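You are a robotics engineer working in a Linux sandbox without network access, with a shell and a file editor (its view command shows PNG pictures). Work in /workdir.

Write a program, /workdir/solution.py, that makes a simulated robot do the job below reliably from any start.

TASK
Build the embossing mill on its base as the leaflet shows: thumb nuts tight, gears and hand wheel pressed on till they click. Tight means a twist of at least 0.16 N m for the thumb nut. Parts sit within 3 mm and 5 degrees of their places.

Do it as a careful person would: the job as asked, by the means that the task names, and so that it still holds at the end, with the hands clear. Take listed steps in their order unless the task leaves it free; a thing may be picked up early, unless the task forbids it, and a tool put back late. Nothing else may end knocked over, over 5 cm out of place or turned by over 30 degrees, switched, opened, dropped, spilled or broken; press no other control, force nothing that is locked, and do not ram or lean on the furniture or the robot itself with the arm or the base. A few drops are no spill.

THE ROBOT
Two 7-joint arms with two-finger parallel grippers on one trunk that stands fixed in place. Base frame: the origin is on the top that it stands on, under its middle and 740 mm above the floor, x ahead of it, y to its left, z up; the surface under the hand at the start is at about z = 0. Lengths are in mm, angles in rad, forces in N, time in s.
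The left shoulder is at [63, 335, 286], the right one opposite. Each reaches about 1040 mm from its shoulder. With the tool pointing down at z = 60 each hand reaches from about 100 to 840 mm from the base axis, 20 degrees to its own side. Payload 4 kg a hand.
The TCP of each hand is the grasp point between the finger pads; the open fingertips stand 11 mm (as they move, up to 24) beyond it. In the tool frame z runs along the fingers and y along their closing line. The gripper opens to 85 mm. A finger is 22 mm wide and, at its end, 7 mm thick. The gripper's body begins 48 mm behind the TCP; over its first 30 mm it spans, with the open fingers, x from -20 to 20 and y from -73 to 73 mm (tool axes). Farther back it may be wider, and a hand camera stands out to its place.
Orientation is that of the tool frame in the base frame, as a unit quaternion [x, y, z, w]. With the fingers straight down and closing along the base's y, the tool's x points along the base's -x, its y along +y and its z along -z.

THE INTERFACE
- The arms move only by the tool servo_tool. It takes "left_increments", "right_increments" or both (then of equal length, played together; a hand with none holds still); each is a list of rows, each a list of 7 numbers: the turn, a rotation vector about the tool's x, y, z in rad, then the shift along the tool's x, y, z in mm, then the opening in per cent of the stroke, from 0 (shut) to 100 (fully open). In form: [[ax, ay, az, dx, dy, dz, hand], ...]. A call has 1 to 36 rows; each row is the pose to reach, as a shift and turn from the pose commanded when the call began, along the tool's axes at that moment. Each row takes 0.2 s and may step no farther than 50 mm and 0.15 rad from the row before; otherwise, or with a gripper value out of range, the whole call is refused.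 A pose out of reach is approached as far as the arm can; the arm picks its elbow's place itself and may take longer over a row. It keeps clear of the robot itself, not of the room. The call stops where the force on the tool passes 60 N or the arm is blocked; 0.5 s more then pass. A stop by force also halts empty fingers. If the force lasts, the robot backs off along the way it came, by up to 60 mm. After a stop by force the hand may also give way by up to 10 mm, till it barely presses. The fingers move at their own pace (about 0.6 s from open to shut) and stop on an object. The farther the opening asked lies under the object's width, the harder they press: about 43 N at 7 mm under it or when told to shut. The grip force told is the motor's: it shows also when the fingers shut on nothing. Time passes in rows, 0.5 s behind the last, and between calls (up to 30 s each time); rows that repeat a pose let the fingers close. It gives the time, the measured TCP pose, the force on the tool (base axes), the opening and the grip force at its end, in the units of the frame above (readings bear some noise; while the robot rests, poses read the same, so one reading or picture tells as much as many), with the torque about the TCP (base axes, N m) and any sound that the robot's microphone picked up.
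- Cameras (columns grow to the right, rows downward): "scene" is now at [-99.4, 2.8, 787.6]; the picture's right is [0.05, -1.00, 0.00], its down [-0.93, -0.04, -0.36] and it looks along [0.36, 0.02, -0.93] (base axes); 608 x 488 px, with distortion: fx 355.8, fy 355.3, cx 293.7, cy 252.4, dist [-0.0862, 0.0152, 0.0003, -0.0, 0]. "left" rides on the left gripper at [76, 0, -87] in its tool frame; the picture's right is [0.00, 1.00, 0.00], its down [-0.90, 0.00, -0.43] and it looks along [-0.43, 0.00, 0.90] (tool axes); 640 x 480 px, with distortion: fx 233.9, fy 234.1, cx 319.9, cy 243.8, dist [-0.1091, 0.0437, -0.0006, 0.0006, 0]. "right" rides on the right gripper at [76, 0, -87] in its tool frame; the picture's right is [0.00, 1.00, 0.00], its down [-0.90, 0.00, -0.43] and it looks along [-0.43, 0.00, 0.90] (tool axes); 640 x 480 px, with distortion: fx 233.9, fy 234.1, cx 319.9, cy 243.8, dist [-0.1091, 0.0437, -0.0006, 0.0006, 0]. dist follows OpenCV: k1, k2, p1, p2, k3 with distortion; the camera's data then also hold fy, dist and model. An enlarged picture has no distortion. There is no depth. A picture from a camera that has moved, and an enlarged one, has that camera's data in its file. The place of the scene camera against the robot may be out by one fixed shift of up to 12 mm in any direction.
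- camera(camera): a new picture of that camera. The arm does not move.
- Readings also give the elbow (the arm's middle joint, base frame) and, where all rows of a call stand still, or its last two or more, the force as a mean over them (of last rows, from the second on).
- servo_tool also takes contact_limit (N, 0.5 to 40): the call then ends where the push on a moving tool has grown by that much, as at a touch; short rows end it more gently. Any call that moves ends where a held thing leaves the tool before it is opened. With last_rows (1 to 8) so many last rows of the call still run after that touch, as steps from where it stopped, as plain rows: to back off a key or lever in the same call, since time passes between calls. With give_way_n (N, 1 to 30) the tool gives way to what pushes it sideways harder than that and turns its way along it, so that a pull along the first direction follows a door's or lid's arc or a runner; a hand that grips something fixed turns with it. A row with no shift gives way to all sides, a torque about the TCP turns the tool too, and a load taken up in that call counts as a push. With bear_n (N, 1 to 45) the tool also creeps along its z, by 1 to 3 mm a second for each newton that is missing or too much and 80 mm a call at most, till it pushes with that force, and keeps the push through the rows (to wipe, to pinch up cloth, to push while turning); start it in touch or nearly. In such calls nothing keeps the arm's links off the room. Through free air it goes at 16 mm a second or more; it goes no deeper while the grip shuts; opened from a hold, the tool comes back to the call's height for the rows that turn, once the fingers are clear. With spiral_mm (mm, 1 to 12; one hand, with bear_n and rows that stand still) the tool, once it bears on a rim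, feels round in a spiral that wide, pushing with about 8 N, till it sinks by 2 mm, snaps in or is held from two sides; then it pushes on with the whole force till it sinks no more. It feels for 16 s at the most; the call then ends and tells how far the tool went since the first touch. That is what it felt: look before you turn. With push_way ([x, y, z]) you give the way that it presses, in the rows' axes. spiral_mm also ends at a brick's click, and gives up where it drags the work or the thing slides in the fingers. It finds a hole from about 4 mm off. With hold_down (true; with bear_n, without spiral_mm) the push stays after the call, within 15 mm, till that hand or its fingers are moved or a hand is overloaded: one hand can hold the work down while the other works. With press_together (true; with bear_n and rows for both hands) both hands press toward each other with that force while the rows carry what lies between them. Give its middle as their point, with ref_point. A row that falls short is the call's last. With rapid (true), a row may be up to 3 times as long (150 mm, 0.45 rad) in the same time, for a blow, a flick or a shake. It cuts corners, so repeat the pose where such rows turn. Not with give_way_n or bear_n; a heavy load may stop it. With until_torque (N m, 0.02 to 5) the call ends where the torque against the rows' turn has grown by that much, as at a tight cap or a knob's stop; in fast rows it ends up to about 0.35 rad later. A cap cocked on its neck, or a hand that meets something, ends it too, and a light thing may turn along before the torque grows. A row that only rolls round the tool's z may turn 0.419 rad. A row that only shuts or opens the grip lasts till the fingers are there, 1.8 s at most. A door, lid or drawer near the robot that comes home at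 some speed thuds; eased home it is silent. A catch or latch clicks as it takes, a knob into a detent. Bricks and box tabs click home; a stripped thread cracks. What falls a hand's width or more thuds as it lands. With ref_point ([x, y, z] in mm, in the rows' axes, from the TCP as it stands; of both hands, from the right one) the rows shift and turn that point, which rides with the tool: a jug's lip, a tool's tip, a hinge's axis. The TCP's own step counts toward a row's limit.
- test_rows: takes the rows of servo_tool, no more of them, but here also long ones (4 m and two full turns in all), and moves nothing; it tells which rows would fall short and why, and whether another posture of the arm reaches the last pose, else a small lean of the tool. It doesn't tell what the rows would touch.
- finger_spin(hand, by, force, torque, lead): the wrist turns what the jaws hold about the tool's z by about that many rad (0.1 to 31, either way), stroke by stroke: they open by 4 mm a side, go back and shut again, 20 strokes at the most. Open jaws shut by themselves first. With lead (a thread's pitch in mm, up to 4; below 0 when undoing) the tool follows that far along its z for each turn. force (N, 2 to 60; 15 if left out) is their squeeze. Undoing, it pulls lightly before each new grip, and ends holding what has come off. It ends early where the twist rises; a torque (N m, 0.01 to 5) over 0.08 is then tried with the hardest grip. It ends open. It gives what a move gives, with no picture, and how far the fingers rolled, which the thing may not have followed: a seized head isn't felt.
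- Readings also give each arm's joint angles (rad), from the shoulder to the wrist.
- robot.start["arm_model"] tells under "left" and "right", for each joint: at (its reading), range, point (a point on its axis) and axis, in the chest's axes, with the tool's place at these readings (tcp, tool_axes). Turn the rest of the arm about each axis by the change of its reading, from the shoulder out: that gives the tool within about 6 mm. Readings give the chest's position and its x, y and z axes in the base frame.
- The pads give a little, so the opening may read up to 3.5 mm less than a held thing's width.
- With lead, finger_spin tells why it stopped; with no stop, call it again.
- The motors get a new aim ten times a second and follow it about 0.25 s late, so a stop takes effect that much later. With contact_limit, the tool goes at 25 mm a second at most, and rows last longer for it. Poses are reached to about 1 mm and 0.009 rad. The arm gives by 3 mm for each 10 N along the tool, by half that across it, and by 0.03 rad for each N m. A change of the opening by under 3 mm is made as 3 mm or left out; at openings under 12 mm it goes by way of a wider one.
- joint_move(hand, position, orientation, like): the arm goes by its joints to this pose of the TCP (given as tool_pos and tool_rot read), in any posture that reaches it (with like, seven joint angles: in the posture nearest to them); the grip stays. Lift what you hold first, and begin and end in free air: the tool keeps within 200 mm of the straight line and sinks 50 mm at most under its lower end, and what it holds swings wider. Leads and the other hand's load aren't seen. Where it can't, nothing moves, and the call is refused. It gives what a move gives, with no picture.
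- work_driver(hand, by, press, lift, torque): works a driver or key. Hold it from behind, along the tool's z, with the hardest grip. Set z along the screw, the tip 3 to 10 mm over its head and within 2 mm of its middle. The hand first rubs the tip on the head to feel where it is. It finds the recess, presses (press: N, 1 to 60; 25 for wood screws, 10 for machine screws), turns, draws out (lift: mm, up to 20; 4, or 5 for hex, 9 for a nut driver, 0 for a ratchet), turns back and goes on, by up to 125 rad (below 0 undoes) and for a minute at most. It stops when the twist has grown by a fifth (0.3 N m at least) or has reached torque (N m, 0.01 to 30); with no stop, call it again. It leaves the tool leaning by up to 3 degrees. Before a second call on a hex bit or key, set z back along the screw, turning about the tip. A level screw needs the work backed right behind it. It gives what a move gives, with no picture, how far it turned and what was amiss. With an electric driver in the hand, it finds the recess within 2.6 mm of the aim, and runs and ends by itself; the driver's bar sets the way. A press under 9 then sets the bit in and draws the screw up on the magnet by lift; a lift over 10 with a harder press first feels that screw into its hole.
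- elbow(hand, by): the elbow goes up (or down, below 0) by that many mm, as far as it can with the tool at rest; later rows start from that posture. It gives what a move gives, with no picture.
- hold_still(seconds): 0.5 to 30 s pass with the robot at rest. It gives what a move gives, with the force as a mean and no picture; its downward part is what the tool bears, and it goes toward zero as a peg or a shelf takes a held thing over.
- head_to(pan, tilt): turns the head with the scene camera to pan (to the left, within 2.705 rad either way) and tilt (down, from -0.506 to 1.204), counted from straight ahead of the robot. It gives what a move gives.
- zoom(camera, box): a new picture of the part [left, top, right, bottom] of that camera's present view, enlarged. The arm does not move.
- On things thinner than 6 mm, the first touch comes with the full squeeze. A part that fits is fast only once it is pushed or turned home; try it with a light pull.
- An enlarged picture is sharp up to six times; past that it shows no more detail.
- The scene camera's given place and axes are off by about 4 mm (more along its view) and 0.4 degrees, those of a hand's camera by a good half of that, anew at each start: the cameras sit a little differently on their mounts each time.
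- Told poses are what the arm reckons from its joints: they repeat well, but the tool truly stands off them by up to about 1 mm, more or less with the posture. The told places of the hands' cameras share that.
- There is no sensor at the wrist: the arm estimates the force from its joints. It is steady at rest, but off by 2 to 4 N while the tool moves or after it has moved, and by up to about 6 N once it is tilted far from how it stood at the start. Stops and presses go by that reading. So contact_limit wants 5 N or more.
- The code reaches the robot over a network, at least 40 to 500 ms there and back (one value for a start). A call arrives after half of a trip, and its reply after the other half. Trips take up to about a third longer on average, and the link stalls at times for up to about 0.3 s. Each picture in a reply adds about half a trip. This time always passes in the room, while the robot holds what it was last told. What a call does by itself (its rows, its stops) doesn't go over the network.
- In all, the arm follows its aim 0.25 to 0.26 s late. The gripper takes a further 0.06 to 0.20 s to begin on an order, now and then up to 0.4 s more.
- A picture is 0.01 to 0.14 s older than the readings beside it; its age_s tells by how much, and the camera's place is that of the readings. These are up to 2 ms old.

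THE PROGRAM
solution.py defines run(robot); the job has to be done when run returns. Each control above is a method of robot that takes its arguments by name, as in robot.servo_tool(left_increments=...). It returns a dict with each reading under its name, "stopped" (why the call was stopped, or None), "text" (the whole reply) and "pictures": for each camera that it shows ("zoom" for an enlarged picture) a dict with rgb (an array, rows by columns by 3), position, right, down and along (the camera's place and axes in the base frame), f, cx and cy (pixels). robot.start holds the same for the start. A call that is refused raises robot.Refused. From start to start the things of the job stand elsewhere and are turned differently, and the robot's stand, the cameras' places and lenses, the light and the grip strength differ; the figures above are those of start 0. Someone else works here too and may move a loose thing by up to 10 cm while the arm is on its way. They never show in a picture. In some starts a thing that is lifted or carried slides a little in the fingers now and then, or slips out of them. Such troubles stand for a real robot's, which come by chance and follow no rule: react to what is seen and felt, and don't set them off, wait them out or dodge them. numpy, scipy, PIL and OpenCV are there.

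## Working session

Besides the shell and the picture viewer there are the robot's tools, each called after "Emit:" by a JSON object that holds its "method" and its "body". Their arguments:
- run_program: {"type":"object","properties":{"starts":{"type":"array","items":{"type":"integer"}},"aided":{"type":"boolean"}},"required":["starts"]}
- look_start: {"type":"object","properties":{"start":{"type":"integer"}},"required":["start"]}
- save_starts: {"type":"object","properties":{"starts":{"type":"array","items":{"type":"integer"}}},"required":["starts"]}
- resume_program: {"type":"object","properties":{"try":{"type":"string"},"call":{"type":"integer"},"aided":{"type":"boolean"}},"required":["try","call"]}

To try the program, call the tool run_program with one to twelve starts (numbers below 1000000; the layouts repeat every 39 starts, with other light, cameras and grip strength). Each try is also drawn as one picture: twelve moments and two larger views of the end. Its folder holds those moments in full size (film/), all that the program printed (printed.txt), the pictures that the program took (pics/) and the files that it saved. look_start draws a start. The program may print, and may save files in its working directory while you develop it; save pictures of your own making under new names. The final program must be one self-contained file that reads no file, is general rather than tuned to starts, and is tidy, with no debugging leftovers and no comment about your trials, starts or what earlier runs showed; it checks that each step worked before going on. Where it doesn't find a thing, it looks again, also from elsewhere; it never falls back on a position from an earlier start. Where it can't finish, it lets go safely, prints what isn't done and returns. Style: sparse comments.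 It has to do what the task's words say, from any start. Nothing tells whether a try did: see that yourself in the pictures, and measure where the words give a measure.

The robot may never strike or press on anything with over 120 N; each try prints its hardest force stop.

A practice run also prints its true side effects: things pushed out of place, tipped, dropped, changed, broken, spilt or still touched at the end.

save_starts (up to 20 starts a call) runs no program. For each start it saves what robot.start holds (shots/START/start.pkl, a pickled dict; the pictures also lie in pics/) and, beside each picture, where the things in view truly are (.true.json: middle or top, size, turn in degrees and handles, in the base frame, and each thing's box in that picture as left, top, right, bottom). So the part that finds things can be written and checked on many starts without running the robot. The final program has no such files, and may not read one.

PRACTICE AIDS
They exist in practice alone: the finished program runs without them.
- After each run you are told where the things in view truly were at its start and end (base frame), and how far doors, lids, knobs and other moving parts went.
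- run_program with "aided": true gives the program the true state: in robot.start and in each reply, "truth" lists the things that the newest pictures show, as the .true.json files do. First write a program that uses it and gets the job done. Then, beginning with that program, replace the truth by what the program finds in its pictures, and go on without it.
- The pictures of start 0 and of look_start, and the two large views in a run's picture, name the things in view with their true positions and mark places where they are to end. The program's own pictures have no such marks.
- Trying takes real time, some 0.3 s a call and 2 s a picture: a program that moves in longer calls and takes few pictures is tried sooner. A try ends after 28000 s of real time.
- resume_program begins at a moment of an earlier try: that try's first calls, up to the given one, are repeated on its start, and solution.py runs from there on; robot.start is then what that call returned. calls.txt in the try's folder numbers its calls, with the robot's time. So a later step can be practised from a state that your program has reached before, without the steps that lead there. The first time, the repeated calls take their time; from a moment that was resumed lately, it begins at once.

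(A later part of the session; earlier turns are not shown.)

```bash
cd /workdir && cat src/00_head.py src/10_shapes.py src/20_vision.py
```

```text
"""Builds the embossing mill: finds each part, plans a grasp that also suits its seat, fits it and checks it."""
import collections
import contextlib
import copy
import functools
import itertools

import cv2
import numpy as np
from numpy import pi
from numpy.linalg import inv, norm
from scipy.optimize import least_squares
from scipy.spatial.transform import Rotation

X, Y, Z = np.eye(3)


class Trouble(Exception):
    """A step did not work; it may be tried again."""


class Hopeless(Exception):
    """Every way to go on has been tried."""


def frame(R=np.eye(3), p=(0, 0, 0)):
    T = np.eye(4)
    T[:3, :3], T[:3, 3] = R, p
    return T


def shift(*p):
    return frame(p=np.ravel(p))


def turn(vector):
    return frame(Rotation.from_rotvec(vector).as_matrix())


def nudge(x):
    return shift(x[:3]) @ turn(x[3:6])


def carry(T, points):
    return np.asarray(points, float) @ T[:3, :3].T + T[:3, 3]


def unit(v):
    return v / norm(v, axis=-1, keepdims=True)


def rotvec(T):
    return Rotation.from_matrix(T[..., :3, :3]).as_rotvec()


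def angle(A, B):
    """By how much two poses are turned against each other."""
    return np.arccos(np.clip(((A[..., :3, :3] * B[..., :3, :3]).sum((-1, -2)) - 1) / 2, -1, 1))


def apart(A, B):
    return norm(A[..., :3, 3] - B[..., :3, 3], axis=-1)


def between(A, B, t):
    return frame(A[:3, :3], A[:3, 3] + t * (B[:3, 3] - A[:3, 3])) @ turn(t * rotvec(inv(A) @ B))


def spaced(lo, hi, step):
    n = max(1, int(round((hi - lo) / step)))
    return lo + (np.arange(n) + 0.5) * (hi - lo) / n


# ---------------------------------------------------------------- shapes

class Solid:
    """A box, or a cylinder along one axis, given by its bounds."""

    def __init__(self, x, y, z, axis=None, edged=True, painted=True):
        self.lo, self.hi = np.array([v if np.ndim(v) else (-v, v) for v in (x, y, z)], float).T
        self.mid, self.half = (self.lo + self.hi) / 2, (self.hi - self.lo) / 2
        self.axis, self.edged, self.painted = axis, edged, painted
        if axis is not None:
            self.across = [(axis + 1) % 3, (axis + 2) % 3]
            self.radius = self.half[self.across[0]]

    def distance(self, points):
        d = [np.abs(points[..., i] - self.mid[i]) for i in range(3)]
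        if self.axis is None:
            d = [v - h for v, h in zip(d, self.half)]
        else:
            d = [np.sqrt(sum(d[i] ** 2 for i in self.across)) - self.radius, d[self.axis] - self.half[self.axis]]
        return np.sqrt(sum(np.maximum(v, 0) ** 2 for v in d)) + np.minimum(functools.reduce(np.maximum, d), 0)

    def hides(self, points, eye, grow):
        start, way = points - self.mid, eye - points + 1e-9
        a, b = (-self.half - grow - start) / way, (self.half + grow - start) / way
        enter, leave = np.maximum(np.minimum(a, b).max(1), 0), np.minimum(np.maximum(a, b).min(1), 1)
        if self.axis is not None:
            s, w = start[:, self.across], way[:, self.across]
            t = np.clip(-(s * w).sum(1) / (w * w).sum(1), enter, leave)
            return (enter < leave) & (norm(s + t[:, None] * w, axis=1) < self.radius + grow)
        return enter < leave

    def ring(self, angles):
        u, v = np.eye(3)[self.across]
        return np.outer(np.cos(angles), u) + np.outer(np.sin(angles), v)

    def corners(self):
        if self.axis is None:
            return self.mid + self.half * np.array(list(itertools.product((-1, 1), repeat=3)))
        rim = self.mid + self.radius * self.ring(spaced(0, 2 * pi, 0.3))
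        along = np.eye(3)[self.axis] * self.half
        return np.vstack([rim - along, rim + along])

    def edges(self, step):
        if self.axis is None:
            pairs = itertools.combinations(self.corners(), 2)
            return np.vstack([segment(a, b, step, 1.5) for a, b in pairs if np.count_nonzero(np.abs(a - b) > 1e-6) == 1])
        angles = spaced(0, 2 * pi, min(step / self.radius, 0.26))
        along = np.eye(3)[self.axis] * self.half
        return np.vstack([np.c_[self.mid + s * along + self.radius * self.ring(angles), self.ring(angles + pi / 2)] for s in (-1, 1)])

    def flanks(self, eye, step):
        d = (eye - self.mid)[self.across]
        if norm(d) < 1.05 * self.radius:
            return np.zeros((0, 6))
        angles = np.arctan2(d[1], d[0]) + np.array([-1, 1]) * np.arccos(self.radius / norm(d))
        along = np.eye(3)[self.axis] * self.half
        return np.vstack([segment(p - along, p + along, step, 0.7) for p in self.mid + self.radius * self.ring(angles)])

    def skin(self, step):
        grid = [np.linspace(a, b, int(np.ceil((b - a) / step)) + 1) for a, b in zip(self.lo, self.hi)]
        points = np.stack(np.meshgrid(*grid), -1).reshape(-1, 3)
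        points = points[np.abs(self.distance(points)) < 1e-6]
        if self.axis is None:
            return points
        rim = self.radius * self.ring(spaced(0, 2 * pi, min(step / self.radius, 0.8)))
        axis = self.mid + np.outer(grid[self.axis] - self.mid[self.axis], np.eye(3)[self.axis])
        return np.vstack([points, (axis[:, None] + rim).reshape(-1, 3)])


def rod(radius, z, x=0.0, y=0.0, **more):
    return Solid((x - radius, x + radius), (y - radius, y + radius), z, axis=2, **more)


def axle(radius, y, z=0.0, **more):
    return Solid(radius, y, (z - radius, z + radius), axis=1, **more)


def segment(a, b, step, trim=0.0):
    a, b = np.array(a, float), np.array(b, float)
    length = norm(b - a)
    trim = min(trim, length / 3)
    points = a + np.outer(spaced(trim, length - trim, step), (b - a) / length)
    return np.c_[points, np.tile((b - a) / length, (len(points), 1))]


def polygon(corners, step, trim=0.0):
    return np.vstack([segment(a, b, step, trim) for a, b in zip(corners, np.roll(corners, 1, 0))])


class Shape:
    """Solids less cuts, with the edges that a picture shows of them (rows of point and direction)."""

    def __init__(self, solids, cuts=(), lines=(), step=2.0):
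        self.solids, self.cuts, self.step = solids, cuts, step
        edges = np.vstack([np.zeros((0, 6))] + [s.edges(step) for s in [*solids, *cuts] if s.edged])
        keep = np.abs(self.distance(edges[:, :3])) < 0.05
        for cut in cuts:
            keep &= cut.distance(edges[:, :3]) > -0.05
            if cut.axis == 1:
                keep &= norm((edges[:, :3] - cut.mid)[:, cut.across], axis=1) > cut.radius - 0.05
        self.edges = np.vstack([edges[keep], *lines])
        self.corners = np.vstack([s.corners() for s in solids])
        self.box = Solid(*zip(self.corners.min(0), self.corners.max(0)))
        self.mid, self.radius = self.box.mid, norm(self.corners - self.box.mid, axis=1).max()

    def skin(self):
        return np.vstack([s.skin(np.clip(s.half.min() / 3, 4, 8)) for s in self.solids])

    def distance(self, points):
        return functools.reduce(np.minimum, (s.distance(points) for s in self.solids))

    def hides(self, points, eye, grow):
        hidden = self.box.hides(points, eye, grow + 0.2)
        if hidden.any():
            hidden[hidden] = np.any([s.hides(points[hidden], eye, grow) & (s.distance(eye) > 8) for s in self.solids], 0)
        return hidden

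    def outline(self, eye):
        round_ones = [s.flanks(eye, self.step) for s in self.solids if s.edged and s.axis is not None]
        edges = np.vstack([self.edges, *round_ones])
        return edges[~self.hides(edges[:, :3], eye, -0.15)]


def distances(points, obstacles, limit):
    """From each point to the nearest of the (shape, pose) obstacles, told up to the limit."""
    flat = np.ascontiguousarray(points.reshape(-1, 3).T)
    least, lo, hi = np.full(flat.shape[1], float(limit)), flat.min(1), flat.max(1)
    poses = np.array([pose for _, pose in obstacles]).reshape(-1, 4, 4)
    mids, halves = (np.array([getattr(shape.box, a) for shape, _ in obstacles]).reshape(-1, 3, 1) for a in ('mid', 'half'))
    centres, extents = poses[:, :3, 3] + (poses[:, :3, :3] @ mids)[..., 0], (np.abs(poses[:, :3, :3]) @ halves)[..., 0] + limit
    for i in np.flatnonzero(((centres + extents > lo) & (centres - extents < hi)).all(1)):
        local = poses[i, :3, :3].T @ (flat - poses[i, :3, 3:])
        x, y, z = np.abs(local - mids[i]) < halves[i] + limit
        near = np.flatnonzero(x & y & z)
        if len(near):
            least[near] = np.minimum(least[near], obstacles[i][0].distance(local[:, near].T))
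    return least.reshape(points.shape[:-1])


def block(x, y, z, axis=None):
    return Shape([Solid(x, y, z, axis, edged=False)])


def strut(a, b, radius):
    z = unit(np.subtract(b, a))
    x = unit(np.cross(np.eye(3)[np.argmin(np.abs(z))], z))
    return block(radius, radius, (0, norm(np.subtract(b, a))), 2), frame(np.c_[x, np.cross(z, x), z], a)


# ---------------------------------------------------------------- pictures

def camera_frame(picture):
    axes = np.array([picture['right'], picture['down'], picture['along']]).T
    return frame(Rotation.from_matrix(axes).as_matrix(), picture['position'])


class View:
    """An enlarged (so undistorted) picture, and the things known to stand in its way."""

    def __init__(self, picture, correction=np.eye(4), blockers=()):
        self.told = camera_frame(picture)
        self.pose = self.told @ correction
        self.f, self.centre = picture['f'], np.array([picture['cx'], picture['cy']])
        self.image = cv2.GaussianBlur(picture['rgb'].astype(np.float32), (0, 0), 0.8)
        self.size = np.array(self.image.shape[1::-1])
        self.blockers = list(blockers)

    @property
    def eye(self):
        return self.pose[:3, 3]

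    def project(self, points):
        c = (points - self.eye) @ self.pose[:3, :3]
        return self.f * c[..., :2] / np.maximum(c[..., 2:], 1.0) + self.centre

    def ground(self, pixels, height):
        rays = ((pixels - self.centre) / self.f) @ self.pose[:3, :2].T + self.pose[:3, 2]
        return self.eye + rays * (height - self.eye[2]) / np.minimum(rays[..., 2:], -0.02)

    def window(self, zoom, corner):
        part = copy.copy(self)
        part.f, part.centre = self.f * zoom, (self.centre + 0.5) * zoom - 0.5 - corner
        return part

    def sample(self, pixels):
        return cv2.remap(self.image, pixels.astype(np.float32), None, cv2.INTER_LINEAR, borderMode=cv2.BORDER_REPLICATE)

    def shows(self, points, others=()):
        pixels = self.project(points)
        seen = ((pixels > 3) & (pixels < self.size - 4)).all(1)
        for shape, pose in [*self.blockers, *others]:
            index = np.flatnonzero(seen)
            if len(index):
                local = inv(pose)
                seen[index] = ~shape.hides(carry(local, points[index]), carry(local, self.eye), 0.5)
        return seen


def find_edges(view, shape, pose, reach, others=()):
    """For each visible edge point: the picture's edge within reach (mm) across it, and how clear that is."""
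    edges = shape.outline(carry(inv(pose), view.eye))
    edges = edges[view.shows(carry(pose, edges[:, :3]), others)]
    scale = view.f / norm(carry(pose, shape.mid) - view.eye)
    pixels = view.project(carry(pose, edges[:, :3]))
    along = view.project(carry(pose, edges[:, :3] + 0.1 * edges[:, 3:])) - pixels
    keep = norm(along, axis=1) > 0.02 * scale
    points, pixels, along = edges[keep, :3], pixels[keep], unit(along[keep])
    normal = along[:, ::-1] * (1, -1)
    if not len(points):
        return points, normal, np.zeros(0), np.zeros(0), np.zeros(0), scale
    n = int(np.clip(np.ceil(reach * scale), 2, 60))
    offsets = np.arange(-n - 2, n + 3)
    across = pixels[:, None] + normal[:, None] * offsets[:, None]
    profile = np.mean([view.sample(across + k * along[:, None]) for k in (-1.5, 0, 1.5)], 0)
    slope = norm(profile[:, 2:] - profile[:, :-2], axis=2) / np.sqrt(profile[:, 1:-1].mean(2) / 128 + 0.1)
    before, here, after = slope[:, :-2], slope[:, 1:-1], slope[:, 2:]
    clear = np.where((here >= before) & (here > after), here ** 2 / (here ** 2 + 12.0 ** 2), 0)
    best = np.argmax(clear * np.exp(-(offsets[2:-2] / n) ** 2), 1)
    before, here, after, clear = (a[np.arange(len(best)), best] for a in (before, here, after, clear))
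    offset = best - n + np.clip(0.5 * (after - before) / np.maximum(2 * here - before - after, 1e-6), -0.5, 0.5)
    return points, normal, (normal * pixels).sum(1) + offset, clear, offset, scale


def align(views, shape, poses_of, sigma, reaches, others=()):
    """The parameters, spread by sigma about zero, for which poses_of lays the shape on the views' edges."""
    sigma = np.asarray(sigma, float)
    x = np.zeros(len(sigma))
    for reach in reaches:
        found = [find_edges(v, shape, T, reach, others) for v, T in zip(views, poses_of(x))]
        weight = np.concatenate([f[3] for f in found])
        if weight.sum() < 5:
            break
        width = np.concatenate([np.full(len(f[3]), max(0.3 * reach, 0.6 / f[5])) for f in found])

        def misses(x):
            return np.concatenate([((v.project(carry(T, f[0])) * f[1]).sum(1) - f[2]) / f[5]
                                   for v, T, f in zip(views, poses_of(x), found)]) / width

        miss = misses(x)
        J = np.stack([(misses(x + step) - miss) * 1e3 for step in np.diag(sigma) * 1e-3], 1)
        u = np.zeros(len(x))
        for _ in range(6):
            w = 0.3 * weight / (1 + (miss + J @ u) ** 2) ** 1.5
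            u = -np.linalg.solve(J.T @ (J * w[:, None]) + np.eye(len(x)), J.T @ (w * miss) + x / sigma)
        x = x + u * sigma
    return x


def fit_pose(views, shape, pose, sigma, reaches, axes=np.eye(4), others=()):
    """The pose moved onto the views' edges; sigma holds for shifts and turns along the given axes."""
    pivot = frame(axes[:3, :3], carry(pose, shape.mid))
    rest = inv(pivot) @ pose
    x = align(views, shape, lambda x: [pivot @ nudge(x) @ rest] * len(views), sigma, reaches, others)
    return pivot @ nudge(x) @ rest


def edge_score(view, shape, pose, others=()):
    """How much of the visible outline lies on edges, each direction counting alike, and what share of it is visible."""
    points, normal, _, clear, offset, scale = find_edges(view, shape, pose, 1.0, others)
    if len(points) < 8:
        return 0.0, 0.0
    on_edge = np.sqrt(clear) * np.exp(-(offset / max(0.6 * scale, 1.3)) ** 2)
    alike = ((normal @ normal.T) ** 8).mean(1)
    return np.average(on_edge, weights=1 / (alike + 0.1)), len(points) / len(shape.outline(carry(inv(pose), view.eye)))
```

```bash
cd /workdir && cat src/30_parts.py src/40_detect.py
```

```text
# ---------------------------------------------------------------- the kit
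# Mill frame: origin under the middle of the base, x along the feed, y along the rollers, the gears at -y.

PLATE, POST_TOP, PEG_TOP, LOWER_AXIS, UPPER_AXIS, TOOTH = 14.0, 144.0, 34.0, 54.0, 94.0, 2 * pi / 22
THREAD, PITCH, TWIST, CRADLE_HEIGHT = 8.0, 1.25, 0.24, 6.0
POSTS = [(x, y) for y in (70, -70) for x in (30, -30)]
TRIANGLE = np.array([[0, -94, PLATE], [8, -85, PLATE], [-8, -85, PLATE]])
HALF_TURN = [np.eye(4), turn(Z * pi)]


def rolls(axis, n):
    return [turn(axis * 2 * pi * k / n) for k in range(n)]


class Pinch:
    """Two opposite faces, or lines, that the pads can take: their middle, closing axis, width and extent."""

    def __init__(self, middle, axis, width, half, pose=np.eye(4)):
        grid = np.stack(np.meshgrid(*[spaced(-h, h, 1.5) for h in half]), -1).reshape(-1, 3)
        self.points, self.axis, self.width = carry(pose, grid + middle), pose[:3, :3] @ axis, width


def box_pinches(solid):
    return [Pinch(solid.mid, axis, 2 * solid.half @ axis, solid.half * (1 - axis)) for axis in np.eye(3) if solid.half @ axis < 36]


def disc_pinches(radius, z, flat, collar=0.0):
    across = [Pinch(Z * np.mean(z), Y, 2 * radius, (flat, 0, np.ptp(z) / 2), T) for T in rolls(Z, 24)[:12]]
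    return across + [Pinch(Z * (np.mean(z) - collar / 2), Z, np.ptp(z) + collar, (0.7 * radius, 0.7 * radius, 0))]


class Kind:
    """A sort of part. twins: turns that leave it as good on its seat; rests: how it can lie: the usual way,
    a quarter turn from it, the others; span: the turn after which it looks the same lying the usual way;
    entry: its way out of the seat until it is free; drop: how far above the seat it may be let go;
    bare: how far the fingertips should stay above its underside; levels: the heights it lies at, the usual one first."""

    def __init__(self, name, colour, shape, pinches=(), twins=HALF_TURN, rests=(), span=pi, entry=0.0, drop=0.0, trim='steel',
                 lookalikes=HALF_TURN[:1], bare=1.5, levels=(0,)):
        self.name, self.colour, self.trim, self.shape, self.pinches = name, colour, trim, shape, pinches
        self.twins, self.span, self.entry, self.drop, self.lookalikes, self.bare = twins, span, entry, drop, lookalikes, bare
        self.round, self.detail, self.levels, self.rests = len(twins) > 20, shape, levels, []
        for vector in [0 * Z, *rests]:
            T = turn(vector) @ shift(-shape.mid)
            self.rests.append(shift(0, 0, -carry(T, shape.corners)[:, 2].min()) @ T)

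    def rest_of(self, pose):
        return int(np.argmax([max((rest @ T)[2, :3] @ pose[2, :3] for T in self.twins) for rest in self.rests]))

    def laid(self, rest):
        """The poses in this rest that differ by more than a turn about the vertical."""
        return list({tuple(np.round((self.rests[rest] @ T)[2, :3], 2) + 0): self.rests[rest] @ T for T in self.twins}.values())

    def height(self, pose):
        return max(carry(pose, s.corners())[:, 2].max() for s in self.shape.solids if s.painted)


def bar(name, colour, height, grooves, flips, **more):
    body = Solid(42, 10, (0, height))
    cuts = [rod(4.7, (0, height), x) for x in (-30, 30)] + [axle(6.3, 10, z) for z in grooves]
    lips = [segment((x, -10, z), (x, 10, z), 2, 1.5) for x in (-6.3, 6.3) for z in grooves]
    twins = HALF_TURN + [shift(0, 0, height) @ turn(X * pi) @ T for T in HALF_TURN if flips]
    rests = [Y * pi / 2, X * pi / 2] + [X * pi] * (not flips)
    return Kind(name, colour, Shape([body], cuts, lips), box_pinches(body), twins, rests, **more)


def roller(name, colour, end, **more):
    ends = [axle(6, (59, 83), painted=False), axle(6, (-83, -59), painted=False), axle(4.5, (-end, -83), painted=False)]
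    leans = [turn(Y * a) for a in (0, 0.17, -0.17, 0.34, -0.34)]
    pinches = [Pinch(0 * X, X, 31.2, (0, 45, 0), T) for T in leans]
    return Kind(name, colour, Shape([axle(16.3, 59)] + ends), pinches, leans, span=2 * pi, lookalikes=HALF_TURN,
                levels=(CRADLE_HEIGHT - 0.6, -0.6), **more)


def gear(name, colour, entry):
    angles = (np.arange(22)[:, None] * TOOTH + [-0.09, -0.035, 0.035, 0.09]).ravel()
    rim = np.tile([18, 21.5, 21.5, 18], 22)[:, None] * np.c_[np.cos(angles), np.sin(angles), 0 * angles]
    shape = Shape([rod(21.3, (0, 12), edged=False)], [rod(4.9, (0, 12))], [polygon(rim + Z * z, 2) for z in (0, 12)])
    return Kind(name, colour, shape, disc_pinches(20.2, (0, 12), 4.5), rolls(Z, 22), [X * pi / 2], TOOTH, entry, lookalikes=rolls(Z, 44)[:2])


def base_shape():
    solids = [Solid(79.6, 94.6, (0, PLATE))]
    for x, y in POSTS:
        a, b = np.sign([x, y])
        solids += [rod(4, (PLATE, POST_TOP - 2), x, y, painted=False), rod(2.9, (POST_TOP - 2, POST_TOP), x, y, painted=False),
                   rod(4, (PLATE, PEG_TOP - 3), 50 * a, 36 * b, painted=False), rod(5, (PLATE, 16), 68 * a, 83 * b, painted=False)]
    return Shape(solids, step=3)


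TABLE_TOP, TABLE_FOOT, HANDLE = Solid(27, 57, (48, 55)), Solid(14, 48, (0, 24)), Solid(8, 25, (8, 32), painted=False)
BASE = Kind('base', 'plate', base_shape())
LEAFLET = Shape([Solid((-8, 25), 211, (0, 297), edged=False), Solid((25, 110), 150, (50, 200), edged=False)])
FEED_TABLE = Kind('feed table', 'grey', Shape([TABLE_TOP, Solid(6, 48, (24, 48)), TABLE_FOOT], step=3),
                  [box_pinches(TABLE_TOP)[0], box_pinches(TABLE_FOOT)[0], Pinch(27.5 * Z, Z, 55, (14, 28, 0))],
                  rests=[X * np.arctan(48 / 9), Y * np.arctan(48 / 13), X * pi], entry=PEG_TOP - PLATE, drop=2)
FEED_TABLE.detail = Shape([TABLE_TOP], lines=[segment((-22, y, 55), (22, y, 55), 7) for y in range(-50, 51, 10)], step=2.5)
CHEEK = bar('side cheek', 'green', 40, [40], False, entry=POST_TOP - PLATE, drop=8)
WHITE_BEARING = bar('white bearing', 'white', 40, [0, 40], True, entry=POST_TOP - 54, drop=4)
BLACK_BEARING = bar('black bearing', 'black', 18, [0], False, entry=POST_TOP - 94, drop=12)
PAD = bar('pressure pad', 'red', 8, [], True, entry=POST_TOP - 112, drop=4)
PLAIN_ROLLER = roller('plain roller', 'steel', 113, entry=22, drop=22)
PATTERNED_ROLLER = roller('patterned roller', 'brass', 95, entry=16, drop=3)
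BRIDGE = Kind('top bridge', 'green', Shape([Solid(42, 82, (0, 8)), HANDLE], [rod(4.7, (0, 8), x, y) for x, y in POSTS], step=3),
              box_pinches(HANDLE)[:1], entry=POST_TOP - 120, drop=2, trim='black')
NUT = Kind('thumb nut', 'brass', Shape([rod(12.8, (6, 18)), rod(8.2, (0, 6))], [rod(4.35, (0, 18))]),
           disc_pinches(12.8, (6, 18), 2, 6), rolls(Z, 24), [X * pi / 2, X * pi], span=0.01, entry=POST_TOP - 128, bare=4.5)
YELLOW_GEAR, BLUE_GEAR = gear('yellow gear', 'yellow', 12), gear('blue gear', 'blue', 30)
WHEEL = Kind('hand wheel', 'pink', Shape([rod(28, (4, 18)), rod(9, (0, 4)), rod(3.7, (18, 24), 19, edged=False, painted=False),
                                          rod(6.8, (24, 40), 19, painted=False)], [rod(4.9, (0, 18))]),
             disc_pinches(28, (4, 18), 3), rolls(Z, 24), [Y * pi / 2, Y * (pi + 0.5)], span=2 * pi, entry=18, trim='black')


def on_shaft(y, z):
    return shift(0, y, z) @ turn(X * pi / 2)


STEPS = [
    (FEED_TABLE, [shift(x, 0, PLATE) for x in (50, -50)]),
    (CHEEK, [shift(0, y, PLATE) for y in (70, -70)]),
    (PLAIN_ROLLER, [shift(0, 0, LOWER_AXIS)]),
    (WHITE_BEARING, [shift(0, y, 54) for y in (70, -70)]),
    (PATTERNED_ROLLER, [shift(0, 0, UPPER_AXIS)]),
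    (BLACK_BEARING, [shift(0, y, 94) for y in (70, -70)]),
    (PAD, [shift(0, y, 112) for y in (70, -70)]),
    (BRIDGE, [shift(0, 0, 120)]),
    (NUT, [shift(x, y, 128) for x, y in POSTS]),
    (YELLOW_GEAR, [on_shaft(-83, UPPER_AXIS) @ turn(Z * TOOTH / 2)]),
    (BLUE_GEAR, [on_shaft(-83, LOWER_AXIS)]),
    (WHEEL, [on_shaft(-95, LOWER_AXIS)]),
]
CRADLE = Shape([Solid(54, 52, (0, CRADLE_HEIGHT), edged=False)] +
               [Solid((x - 4, x + 4), (y - 6, y + 6), (0, 9), edged=False) for x in (-52, -20, 20, 52) for y in (-40, 40)])


# ---------------------------------------------------------------- finding things

# Ranges of lightness, redness and blueness, as logarithms of the ratio to the bench top's own colour.
COLOURS = {
    'bench': ((-0.9, 0.3), (-0.05, 0.05), (-0.04, 0.05)),
    'white': ((0.15, 1.2), (0.07, 0.22), (-0.24, -0.09)),
    'grey': ((-0.25, 0.42), (0.09, 0.22), (-0.16, -0.04)),
    'steel': ((-0.35, 1.3), (0.09, 0.24), (-0.2, -0.04)),
    'wood': ((-0.3, 0.5), (0.22, 0.3), (-0.4, -0.28)),
    'black': ((-2.5, -0.2), (0.09, 0.25), (-0.18, -0.02)),
    'green': ((-0.9, 0.5), (-0.55, -0.15), (-0.3, -0.08)),
    'red': ((-1.8, 0.0), (0.75, 1.8), (-0.35, -0.03)),
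    'brass': ((-0.9, 0.4), (0.22, 0.5), (-1.3, -0.5)),
    'yellow': ((-0.3, 0.7), (0.2, 0.55), (-1.9, -0.6)),
    'blue': ((-1.2, 0.0), (-0.7, -0.15), (0.22, 0.8)),
    'pink': ((-0.9, 0.3), (0.5, 1.1), (0.03, 0.4)),
}


def shades(rgb):
    log = np.log(rgb + 8)
    return np.stack([log[..., 1], log[..., 0] - log[..., 1], log[..., 2] - log[..., 1]], -1)


def paint(mask, view, corners, value):
    if (carry(inv(view.pose), corners)[:, 2] > 5).any():
        pixels = np.clip(view.project(corners), -2e4, 2e4)
        cv2.fillConvexPoly(mask, cv2.convexHull(np.round(pixels * 4).astype(np.int32)), value, shift=2)


class Colours:
    """Tells for each pixel of a view how well it goes with each colour."""

    def __init__(self, view, over_bench):
        self.view, self.over_bench, self.masks = view, over_bench, {}
        shade = shades(view.image)
        some = shade[self.free(0) > 0][::7] if self.free(0).sum() > 500 else shade[::5, ::5].reshape(-1, 3)
        blueness = some[:, 2] - some[:, 1]
        shade -= np.median(some[blueness >= min(np.median(blueness), np.percentile(blueness, 85) - 0.05)], 0)
        miss = {}
        for name, ranges in COLOURS.items():
            lo, hi = np.array(ranges, np.float32).T
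            off = np.maximum(np.maximum(lo - shade, shade - hi), 0) / np.float32([0.12, 0.035, 0.035])
            miss[name] = norm(off, axis=-1)
        least = np.min(list(miss.values()), 0)
        self.fits = {name: np.exp(-(m - least) ** 2) for name, m in miss.items()}
        self.fits['plate'], self.fits['white'] = self.fits['white'], self.fits['white'] * self.paler(shade)

    def paler(self, shade):
        """How clearly each pixel is paler than the bench round it, which glare can bleach too."""
        pale = np.clip(128 + 150 * (shade @ np.float32([1, 1, -1])) * self.free(0), 0, 255)
        zoom = 0.15 * norm(self.view.ground(self.view.size / 2, 0) - self.view.eye) / self.view.f
        small = cv2.resize(np.uint8(pale), tuple(np.clip(self.view.size * zoom, 4, 300).astype(int)), interpolation=cv2.INTER_AREA)
        around = cv2.resize(cv2.medianBlur(small, 15), tuple(self.view.size))
        return np.where(self.free(0) > 0, np.clip((pale - around) / 12, 0, 1), 1)

    def free(self, height):
        """The pixels through which a thing of this height on the bench could be seen."""
        level = int(np.ceil(height / 20)) * 20
        if level not in self.masks:
            pixels = np.stack(np.meshgrid(*[spaced(4, n - 5, 5) for n in self.view.size]), -1)
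            points = self.view.ground(pixels.reshape(-1, 2), level)
            seen = self.over_bench(points)
            seen[seen] = self.view.shows(points[seen])
            self.masks[level] = cv2.resize(np.float32(seen.reshape(pixels.shape[:2])), tuple(self.view.size), interpolation=cv2.INTER_NEAREST)
        return self.masks[level]

    def layers(self, kind, free):
        return cv2.merge([self.fits[kind.colour], free, free * (1 - self.fits[kind.trim])])

    def stencil(self, shape, pose, zoom, corner, size):
        """Weights over the painted faces, the bare ends and the band round the outline, in a window of the shrunken view."""
        window = self.view.window(zoom, corner)
        faces, whole = np.zeros((2, size, size), np.uint8)
        for solid in sorted(shape.solids, key=lambda s: carry(pose, s.mid)[2]):
            corners = carry(pose, solid.corners())
            paint(whole, window, corners, 1)
            paint(faces, window, corners, int(solid.painted))
            if solid.painted:
                on_side = solid.axis is not None and abs(pose[2, solid.axis]) < 0.7
                paint(faces, window, corners[(corners[:, 2] > corners[:, 2].max() - 3) | on_side], 4)
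        band = cv2.dilate(whole, np.ones((7, 7), np.uint8)) - whole
        return [np.float32(m / max(m.sum(), 1)) for m in (faces, whole * (faces == 0), band)]

    def matches(self, kind, rest, near, reach):
        """Poses in which the part, lying in this rest, would explain the patches of its colour; the best first."""
        view, shape = self.view, kind.shape
        middle, free = carry(rest, shape.mid), self.free(kind.height(rest))
        span = 2 * pi if kind.rest_of(rest) else kind.span
        zoom = min(1.0, norm(near - view.eye) / view.f / np.clip(shape.radius / 30, 1.0, 2.5))
        layers = cv2.resize(self.layers(kind, free), None, fx=zoom, fy=zoom, interpolation=cv2.INTER_AREA)
        rows, columns = np.nonzero(cv2.blur(layers[..., 0] * layers[..., 1], (5, 5)) > 0.8)
        spots = view.ground((np.c_[columns, rows] + 0.5) / zoom - 0.5, middle[2])
        spots = spots[norm(spots[:, :2] - near[:2], axis=1) < reach]
        cell, yaws, found = max(50.0, shape.radius), spaced(0, span, max(0.1, 8 / shape.radius)), []
        while len(spots):
            spot = spots[norm(spots - spots[0], axis=1) < cell].mean(0)
            spots = spots[1:][norm(spots[1:] - spot, axis=1) > cell]
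            scale = zoom * view.f / ((spot - view.eye) @ view.pose[:3, 2])
            half, play = int(1.3 * shape.radius * scale) + 6, int(cell * scale)
            corner = np.round((view.project(spot) + 0.5) * zoom - 0.5).astype(int) - half
            hit, seen, wrong = cv2.split(cv2.warpAffine(layers, np.c_[np.eye(2), play - corner], (2 * (half + play) + 1,) * 2))
            hit = hit * seen + (0.2 + 0.5 * hit) * (1 - seen)
            scores = []
            for yaw in yaws:
                faces, ends, band = self.stencil(shape, shift(spot * (1, 1, 0)) @ turn(Z * yaw) @ rest, zoom, corner, 2 * half + 1)
                score = cv2.matchTemplate(hit, faces - band, cv2.TM_CCORR)
                scores.append(score - 0.3 * cv2.matchTemplate(wrong, ends, cv2.TM_CCORR) if ends.any() else score)
            best, which = np.max(scores, 0), np.argmax(scores, 0)
            while best.max() > 0.25:
                row, column = np.unravel_index(best.argmax(), best.shape)
                place = view.ground(view.project(spot) + (np.array([column, row]) - play) / zoom, middle[2])
                found.append((best[row, column], place, yaws[which[row, column]]))
                cv2.circle(best, (int(column), int(row)), int(max(20, 0.6 * shape.radius) * scale), 0, -1)
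        distinct = []
        for score, place, yaw in sorted(found, key=lambda f: -f[0]):
            if all(norm(place - other) > max(20, 0.6 * shape.radius) for _, other, _ in distinct):
                distinct.append((score, place, yaw))
        return [(score, shift(place * (1, 1, 0)) @ turn(Z * yaw) @ rest) for score, place, yaw in distinct]

    def score(self, kind, pose):
        """How well the colour fills the outline and stops at it, and the share of the part that is in sight."""
        view, shape = self.view, kind.shape
        spot, free = carry(pose, shape.mid), self.free(kind.height(pose))
        zoom = min(1.0, norm(spot - view.eye) / view.f / 1.2)
        half = int(1.3 * shape.radius * zoom * view.f / max((spot - view.eye) @ view.pose[:3, 2], 60)) + 6
        corner = np.round((view.project(spot) + 0.5) * zoom - 0.5).astype(int) - half
        faces, ends, band = self.stencil(shape, pose, zoom, corner, 2 * half + 1)
        M = np.c_[zoom * np.eye(2), (zoom - 1) / 2 - corner]
        hit, seen, wrong = cv2.split(cv2.warpAffine(self.layers(kind, free), M, faces.shape))
        share = (seen * faces).sum()
        inside, outside = (hit * seen * faces).sum() / max(share, 0.01), (hit * (0.6 + 0.4 * seen) * band).sum()
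        return inside - outside - 0.3 * (wrong * ends).sum(), share
```

```bash
cd /workdir && cat src/50_arm.py src/60_world.py
```

```text
# ---------------------------------------------------------------- the robot's build

def fingertip(gap):
    """How far the fingers reach past the TCP at this opening."""
    return np.sqrt(57.5 ** 2 - (gap / 2 - 5.5) ** 2) - 33


@functools.lru_cache(None)
def hand_shape(gap, slim=False):
    """The hand with room to spare or, if slim, only what surely hides a held part from its camera."""
    g, tip = gap / 2, fingertip(gap)
    finger = [(11, (g, g + 7.5), (tip - 38, tip)), (7.5, (g, g + 13.5), (tip - 40, tip - 7)), (14, (g, g + 33), (tip - 60, tip - 40)),
              (19.5, (g if slim else min(g, 7 + g / 3), g + 13), (-80, tip - 43)), (14, (g, g / 2 + 53), (-66, tip - 56))]
    boxes = finger + [(x, (-b, -a), z) for x, (a, b), z in finger]
    if slim:
        return Shape([Solid(*box, edged=False) for box in boxes + [(20, 42, (-95, -60))]])
    boxes += [(20, 42, (-95, -48)), (14, 69, (-98, -56 - g / 4)), (30, 38, (-95, -79)), ((-58, -30), 20, (-122, -79)),
              ((62, 102), 16, (-120, -89)), ((30, 90), 12, (-122, -104)), ((30, 86), 46, (-172, -141))]
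    return Shape([Solid(*box, edged=False) for box in boxes] + [rod(39, (-150, -95), edged=False), rod(47, (-175, -141), edged=False)])


COLUMN = Shape([rod(48, (0, 240), edged=False), rod(66, (230, 335), edged=False), Solid((-72, 0), 44, (0, 90), edged=False)])


def mast(pan):
    T = turn(Z * pan)
    return [(block(47, 47, (0, 100), 2), T), (block((-75, 82), 28, (92, 118)), T), (block((-200, -50), 70, (650, 850)), T),
            strut(carry(T, (-10, 0, 100)), carry(T, (-138, 0, 660)), 32)]


def zyz(R):
    """Both sets of angles about z, y and z that make up each rotation."""
    a = np.c_[np.arctan2(R[:, 1, 2], R[:, 0, 2]), np.arccos(np.clip(R[:, 2, 2], -1, 1)), np.arctan2(R[:, 2, 1], -R[:, 2, 0])]
    return a, a * (1, -1, 1) + (pi, 0, pi)


class Chain:
    """An arm's kinematics; joint angles come in rows."""

    def __init__(self, model, chest):
        self.at, (self.lo, self.hi) = np.array(model['at']), np.array(model['range']).T
        self.point, axis = carry(chest, model['point']), unit(np.array(model['axis'])) @ chest[:3, :3].T
        self.axis, self.cross = axis, np.array([np.cross(np.eye(3), a) for a in axis])
        self.tool = chest @ frame(Rotation.from_matrix(np.array(model['tool_axes']).T).as_matrix(), model['tcp'])
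        upright, P, A = (a[0] for a in self.fk(np.zeros(7)))
        self.upright, self.sign = upright[:3, :3], np.sign(A.sum(1))
        self.shoulder = np.r_[P[0, :2], P[1, 2]]
        self.upper, self.fore, self.hand = P[3, 2] - P[1, 2], P[5, 2] - P[3, 2], upright[2, 3] - P[5, 2]

    def fk(self, q):
        q = np.atleast_2d(q) - self.at
        steps = np.eye(3) + np.sin(q)[..., None, None] * self.cross + (1 - np.cos(q))[..., None, None] * (self.cross @ self.cross)
        R, t, P, A = np.eye(3), 0, np.empty((len(q), 7, 3)), np.empty((len(q), 7, 3))
        for i in range(7):
            P[:, i], A[:, i] = R @ self.point[i] + t, R @ self.axis[i]
            R = R @ steps[:, i]
            t = P[:, i] - R @ self.point[i]
        T = np.tile(np.eye(4), (len(q), 1, 1))
        T[:, :3, :3], T[:, :3, 3] = R, t
        return T @ self.tool, P, A

    def reach(self, q, goal, steps=2):
        """The nearest joint angles for the goal, which is how the arm itself follows a row, and the miss that is left."""
        for k in range(steps + 1):
            T, P, A = self.fk(q)
            R = goal[:3, :3] @ T[:, :3, :3].transpose(0, 2, 1)
            miss = np.hstack([(goal[:3, 3] - T[:, :3, 3]) / 300, (R[:, [2, 0, 1], [1, 2, 0]] - R[:, [1, 2, 0], [2, 0, 1]]) / 2])
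            if k == steps:
                return q, 300 * norm(miss, axis=1)
            arms, i, j = (T[:, None, :3, 3] - P) / 300, [1, 2, 0], [2, 0, 1]
            J = np.concatenate([A[..., i] * arms[..., j] - A[..., j] * arms[..., i], A], 2)
            step = (J @ np.linalg.solve(J.transpose(0, 2, 1) @ J + 1e-4 * np.eye(6), miss[..., None]))[..., 0]
            q = q + step * np.minimum(1, 0.5 / (np.abs(step).max(1, keepdims=True) + 1e-9))

    def follow(self, q, poses):
        """Joint angles along the poses, for each of the first postures; nan from where the arm cannot follow."""
        track = [np.atleast_2d(q)]
        alive, least = np.ones(len(track[0]), bool), np.minimum(self.margin(track[0]) - 0.02, 0)
        for pose in poses:
            q = np.full_like(track[0], np.nan)
            if alive.any():
                ahead, miss = self.reach(track[-1][alive], pose)
                good = (miss < 1.5) & (self.margin(ahead) > least[alive]) & (np.abs(ahead - track[-1][alive]).max(1) < 0.6)
                alive[alive] = good
                q[alive] = ahead[good]
            track.append(q)
        return np.stack(track, 1)

    def margin(self, q):
        """How far the joints may still turn before they come near a stop or stretch the arm."""
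        return np.minimum(np.minimum(q - self.lo, self.hi - q).min(-1) - 0.05, q[..., 3] - 0.3)

    def postures(self, goal):
        """Joint angles for the goal with the elbow up or swung aside."""
        wrist = goal[:3, 3] - self.hand * goal[:3, 2] - self.shoulder
        bend = (wrist @ wrist - self.upper ** 2 - self.fore ** 2) / (2 * self.upper * self.fore)
        if not np.cos(self.hi[3]) < bend < 0.97:
            return np.zeros((0, 7))
        bend = np.arccos(bend)
        lean = np.arctan2(norm(wrist[:2]), wrist[2]) - np.arctan2(self.fore * np.sin(bend), self.upper + self.fore * np.cos(bend))
        swings = np.array([0, 0.2, -0.2, 0.45, -0.45, 0.75, -0.75, 1.1, -1.1])
        upper = Rotation.from_rotvec(np.outer(swings, unit(wrist))) * Rotation.from_euler('ZY', [np.arctan2(wrist[1], wrist[0]), lean])
        fore = (upper * Rotation.from_rotvec(Y * bend)).inv().as_matrix() @ goal[:3, :3] @ self.upright.T
        q = np.vstack([np.c_[a, np.full(len(a), bend), b] for a in zyz(upper.as_matrix()) for b in zyz(fore)]) * self.sign
        q = (q + pi) % (2 * pi) - pi
        q, miss = self.reach(q[(np.abs(q[:, 2]) < 2.2) & (np.abs(q[:, 4]) < 2.2)], goal)
        return q[(miss < 1) & (self.margin(q) > 0)]

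    def clearance(self, q, obstacles):
        """The room that is left round the links, up to 48 mm, for joint angles of any shape."""
        T, P, _ = self.fk(np.nan_to_num(q.reshape(-1, 7)))
        joints = np.stack([P[:, 1], P[:, 3], P[:, 5], P[:, 6]], 1)
        along = np.r_[np.linspace(0.4, 1, 5), np.linspace(1.15, 2, 7), np.linspace(2.3, 2.9, 3)]
        link, part = np.minimum(along.astype(int), 2), (along - np.minimum(along.astype(int), 2))[:, None]
        points = joints[:, link] * (1 - part) + joints[:, link + 1] * part
        room = (np.minimum(distances(points, obstacles, 110), points[..., 2]) - np.where(along == 1, 62, 50)).min(1)
        own = norm(points[:, 7:] - np.clip(points[:, 7:], self.shoulder * (1, 1, 0), self.shoulder), axis=2).min(1) - 105
        return np.where(np.isnan(q[..., 0]), -1, np.minimum(room, own).reshape(q.shape[:-1]))

    def swing(self, q):
        """How far the elbow is swung from its highest place."""
        P = self.fk(q)[1]
        along = P[:, 5] - P[:, 1]
        return np.arccos(np.clip((unit(np.cross(along, P[:, 3] - P[:, 1])) * unit(np.cross(along, Z))).sum(1), -1, 1))

    def awkward(self, q):
        return self.swing(q) + np.maximum(np.abs(q) - (2.5, 1.8, 1.5, 2.35, 1.3, 1.85, 2.3), 0) @ (1, 1, 0.5, 2, 1, 2, 1)

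    def column(self):
        return COLUMN, shift(self.shoulder * (1, 1, 0))

    def stood_up(self):
        return [self.column(), strut(self.shoulder, self.shoulder + (-45, 0, 470), 60)]

    def links(self, q):
        P = self.fk(q)[1][0]
        return [strut(P[1], P[3] + 45 * unit(P[3] - P[1]), 58), strut(P[3], P[5] + 40 * unit(P[5] - P[3]), 52), strut(P[5], P[6], 47)]


def line(start, *ends, step=48.0):
    """Poses along straight moves from start through the ends, as rows may take them."""
    poses = []
    for end in ends:
        n = max(apart(start, end) / step, angle(start, end) / 0.14)
        n = int(np.ceil(n - 1e-4))
        poses += [between(start, end, k / n) for k in range(1, n + 1)]
        start = end
    return poses


def upright(yaw, tilt=0.0):
    """The tool pointing down, its fingers swung by tilt to the camera's side."""
    return turn(Z * yaw) @ turn(Y * (pi + tilt))


# ---------------------------------------------------------------- what stands where

PERCHES, LEANS = (14, 30, 52, 75, 100, 128), [(0, 0), (0.45, 0), (-0.45, 0), (0, 0.4), (0, -0.4)]


class Thing:
    def __init__(self, kind, pose, eye=None):
        self.kind, self.pose, self.eye = kind, pose, eye
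        self.seat, self.score = None, 0.0

    @property
    def body(self):
        return self.kind.shape, self.pose

    @property
    def middle(self):
        return carry(self.pose, self.kind.shape.mid)

    @property
    def points(self):
        return carry(self.pose, self.kind.shape.skin)

    def surround(self, scale):
        return self.middle + scale * (carry(self.pose, self.kind.shape.corners) - self.middle)

    def overlap(self, bodies):
        return -distances(np.vstack([self.points, self.middle]), bodies, 1).min()

    def in_line_with(self, other):
        """The share of this thing's picture that the other one covers, in front of it or behind."""
        beyond = self.eye + 2 * (self.points[::5] - self.eye)
        return other.kind.shape.hides(carry(inv(other.pose), beyond), carry(inv(other.pose), self.eye), 0).mean()


def lying(views, kind, pose, spread, others=()):
    """The pose of a thing on the bench, moved onto its edges."""
    reaches = [r for r in (6, 4, 2.5) if r <= spread] + [2, 1.5, 1, 0.7]
    return fit_pose(views, kind.shape, pose, [spread, spread, 0.6, 0.003, 0.003, 0.15], reaches, others=others)


def leaning(view, kind, pose, way):
    """The pose, first leant about the part's long and short level axes, moved freely onto its edges."""
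    axes = pose[:3, :3].T * (1, 1, 0)
    x = unit(axes[np.argmax(norm(axes, axis=1) * kind.shape.box.half)])
    middle = shift(carry(pose, kind.shape.mid))
    start = middle @ turn(way[0] * x + way[1] * np.cross(Z, x)) @ inv(middle) @ pose
    return fit_pose([view], kind.shape, start, [4, 4, 6, 0.12, 0.12, 0.1], [6, 5, 4, 3, 2.5, 2, 1.5, 1, 0.7])


def base_in(view, guess):
    """The base's pose by one view alone, and how well it fits."""
    found = []
    for way in (0 * X, X, -X, Y, -Y):
        pose = fit_pose([view], BASE.shape, guess @ shift(7 * way), [10, 10, 4, 0.008, 0.008, 0.02], [9, 7, 5, 4, 3, 2, 1.5, 1, 0.6])
        found.append((edge_score(view, BASE.shape, pose)[0], pose))
    return max(found, key=lambda f: f[0])


def hand_eye(views, mill):
    """The correction of the camera's seat and the base's pose that bring the views to agree, if three of them do."""
    start = shift(*mill[:2, 3], 0) @ turn(Z * rotvec(mill)[2])
    sigma = np.array([12, 12, 0.4, 0.001, 0.001, 0.03, 3, 3, 4, 0.006, 0.006, 0.006])

    def expected(view, x):
        return view.told @ inv(nudge(x[6:])) @ inv(view.told) @ start @ nudge(x[:6])

    def miss(view, pose, x):
        local, change = carry(inv(view.told) @ pose, 40 * Z), inv(view.told) @ pose @ inv(expected(view, x)) @ view.told
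        return np.r_[(carry(change, local) - local) / (0.6, 0.6, 0.8), rotvec(change) / 0.002]

    seen = [(view, *base_in(view, start)) for view in views]
    good = [(view, pose) for view, score, pose in seen if score > max(0.45, 0.8 * max(s[1] for s in seen))]
    x = sigma * least_squares(lambda u: np.concatenate([u] + [miss(*g, u * sigma) for g in good]), 0 * sigma, loss='soft_l1', f_scale=2).x
    if sum(np.abs(miss(*g, x)).max() < 4 for g in good) >= 3:
        return nudge(x[6:]), start @ nudge(x[:6])


class World:
    def __init__(self, pan):
        self.mast, self.room, self.furniture, self.things, self.upset = mast(pan), [], [], [], set()
        self.mill, self.bench = np.eye(4), np.array([[-300, -800], [900, 800]])

    def over_bench(self, points, margin=0.0):
        local = carry(inv(self.mill), points)[..., :2]
        return ((local > self.bench[0] + margin) & (local < self.bench[1] - margin)).all(-1)

    @property
    def loose(self):
        return [t for t in self.things if t.seat is None]

    @property
    def built(self):
        return [(BASE.shape, self.mill)] + [t.body for t in self.things if t.seat is not None]

    @property
    def fixed(self):
        return self.furniture + self.mast[:1] + self.built

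    def spots(self, step, margin):
        return carry(self.mill, [(x, y, 10) for x in spaced(*self.bench[:, 0] + (margin, -margin), step)
                                 for y in spaced(*self.bench[:, 1] + (margin, -margin), step)])

    def known(self, kind):
        return [t for t in self.loose if t.kind is kind]

    def forget(self, thing):
        self.things = [t for t in self.things if t is not thing]

    def wanted(self, kind):
        return sum(len(seats) for k, seats in STEPS if k is kind) - sum(t.kind is kind and t.seat is not None for t in self.things)

    def obstacles(self, but=None):
        return self.room + self.mast + self.furniture + [(BASE.shape, self.mill)] + [t.body for t in self.things if t is not but]

    def find_base(self, view):
        colours = Colours(view, self.over_bench)
        found = []
        for _, pose in colours.matches(BASE, np.eye(4), 300 * X, 500)[:4]:
            pose = fit_pose([view], BASE.shape, pose, [8, 8, 8, 0.005, 0.005, 0.1], [8, 6, 4, 3, 2])
            found.append((colours.score(BASE, pose)[0] + edge_score(view, BASE.shape, pose)[0], pose))
        score, pose = max(found, key=lambda f: f[0], default=(0, None))
        if score < 0.8:
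            raise Trouble('the base is not to be seen')
        return pose

    def face_triangle(self, views):
        patch = (TRIANGLE + TRIANGLE.mean(0)) / 2
        redness = [max(shades(v.sample(v.project(carry(self.mill @ T, patch))[None]))[..., 1].mean() for v in views) for T in HALF_TURN]
        self.mill = self.mill @ HALF_TURN[int(np.argmax(redness))]

    def find_room(self, view):
        """The bench's edges, the walls behind it and beside the gears, and the leaflet that leans behind the mill."""
        self.bench = np.array([[-500, -900], [700, 900]])
        colours = Colours(view, self.over_bench)
        blue = cv2.erode(np.uint8((colours.fits['bench'] * colours.free(0)) > 0.8), np.ones((3, 3), np.uint8))
        _, labels, stats, _ = cv2.connectedComponentsWithStats(blue)
        rows, columns = np.nonzero(np.isin(labels, 1 + np.flatnonzero(stats[1:, 4] > 0.15 * stats[1:, 4].max())))
        spots = carry(inv(self.mill), view.ground(np.c_[columns, rows], self.mill[2, 3]))[:, :2]
        self.set_room(np.percentile(spots, [0.15, 99.85], axis=0) + [[-5], [5]])
        rim = np.array([(0, y, 0) for y in spaced(-205, 205, 10)] + [(0, y, z) for y in (-210, 210) for z in spaced(5, 125, 6)])
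        out = np.where(rim[:, 2:] == 0, -Z, np.sign(rim[:, 1:2]) * Y)
        known = colours.free(0)
        bare = colours.fits['bench'] * known + 0.5 * (1 - known)

        def contrast(T):
            pixels = np.float32(view.project(carry(T, [rim + 6 * out, rim - 6 * out])))
            return np.subtract(*cv2.remap(bare, pixels, None, cv2.INTER_LINEAR).mean(1))

        places = [self.mill @ shift(x, y, 0) @ turn(Y * pi / 6) for x in range(200, 320, 4) for y in range(-160, 161, 4)]
        self.furniture = [(LEAFLET, max(places, key=contrast))]

    def set_room(self, bench):
        self.bench = (front, right), (back, left) = bench
        walls = [((back, back + 500), 2000, 2000), (2000, (right - 500, right), 2000)]
        next_bench = [((200, back), (left + 40, 2000), (0, 290)), ((front, back), (left + 20, 2000), (0, 60))]
        self.room = [(block(*bounds), self.mill) for bounds in walls + next_bench]

    def guesses(self, colours, kind, near, reach, levels):
        """Poses worth a closer fit; a kind that has been upset may lie any way up."""
        for rest, level in itertools.product(kind.rests if kind in self.upset else kind.rests[:1], levels):
            for _, pose in colours.matches(kind, shift(0, 0, level) @ rest, near, reach)[:self.wanted(kind) + 2]:
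                middle = shift(carry(pose, kind.shape.mid))
                yield from [middle @ T @ inv(middle) @ pose for T in HALF_TURN] if kind.rest_of(rest) else [pose @ T for T in kind.lookalikes]
        for thing in self.known(kind):
            errors = np.array(kind.levels) - carry(thing.pose, kind.shape.corners)[:, 2].min()
            yield shift(0, 0, min(errors, key=abs) * (np.abs(errors).min() < 3)) @ thing.pose

    def borne(self, thing):
        """Whether the thing rests on the bench as it can, or else on something that is known."""
        lowest = thing.points[:, 2].min()
        level = max((rest @ T)[2, :3] @ thing.pose[2, :3] for rest in thing.kind.rests for T in thing.kind.twins) > 0.98
        others = [t.body for t in self.loose if t.kind is not thing.kind or norm(t.middle - thing.middle) > 15]
        return lowest > -3 and (level and lowest < thing.kind.levels[0] + 5 or distances(thing.points, self.fixed + others, 6).min() < 5)

    def candidates(self, view, near, reach, stray):
        colours, found = Colours(view, functools.partial(self.over_bench, margin=8)), []
        for kind in (k for k, _ in STEPS if self.wanted(k)):
            levels = (kind.levels if kind in self.upset else kind.levels[:1]) + PERCHES * (kind is stray)
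            for guess in self.guesses(colours, kind, near, reach, levels):
                if norm((carry(guess, kind.shape.mid) - near)[:2]) > reach or np.less(colours.score(kind, guess), (0.15, 0.3)).any():
                    continue
                poses = [lying([view], kind, guess, 4)]
                if kind in self.upset and reach < 300:
                    poses += [leaning(view, kind, poses[0], way) for way in LEANS[:None if kind is stray else 1]]
                for i, pose in enumerate(poses):
                    thing = Thing(kind, pose, view.eye)
                    (colour, share), (edges, _) = colours.score(kind, pose), edge_score(view, *thing.body)
                    unusual = 0.2 * (i > 0 or thing.points[:, 2].min() > 9) + 0.03 * (kind.rest_of(pose) > 0)
                    thing.score = (colour + edges) * min(1, 0.4 + 0.7 * share) - unusual
                    if colour > 0.3 and edges > 0.3 and thing.overlap(self.fixed) < 4.4 and self.borne(thing):
                        found.append(thing)
        stale = [t for t in self.loose if norm((t.middle - near)[:2]) < reach - 10 and colours.score(t.kind, t.pose)[1] > 0.7]
        return found, stale

    def update(self, views, near, reach, stray=None):
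        """Takes in the loose things that the views show within reach of a place; the stray kind may lean or perch."""
        results = [self.candidates(view, near, reach, stray) for view in views]
        seen = []
        for thing in sorted((t for found, _ in results for t in found), key=lambda t: -t.score):
            room = sum(t.kind is thing.kind for t in seen) < self.wanted(thing.kind)
            clear = thing.score > (1.1 if thing.kind.rest_of(thing.pose) else 0.85)
            if room and clear and thing.overlap([t.body for t in seen]) < 3 and all(thing.in_line_with(t) < 0.6 for t in seen):
                seen.append(thing)
        stale = [t for _, gone in results for t in gone]
        keep = [t for t in self.things if t.seat is not None or (t not in stale and t.overlap([s.body for s in seen]) < 3)]
        self.things = keep + seen
        return seen
```

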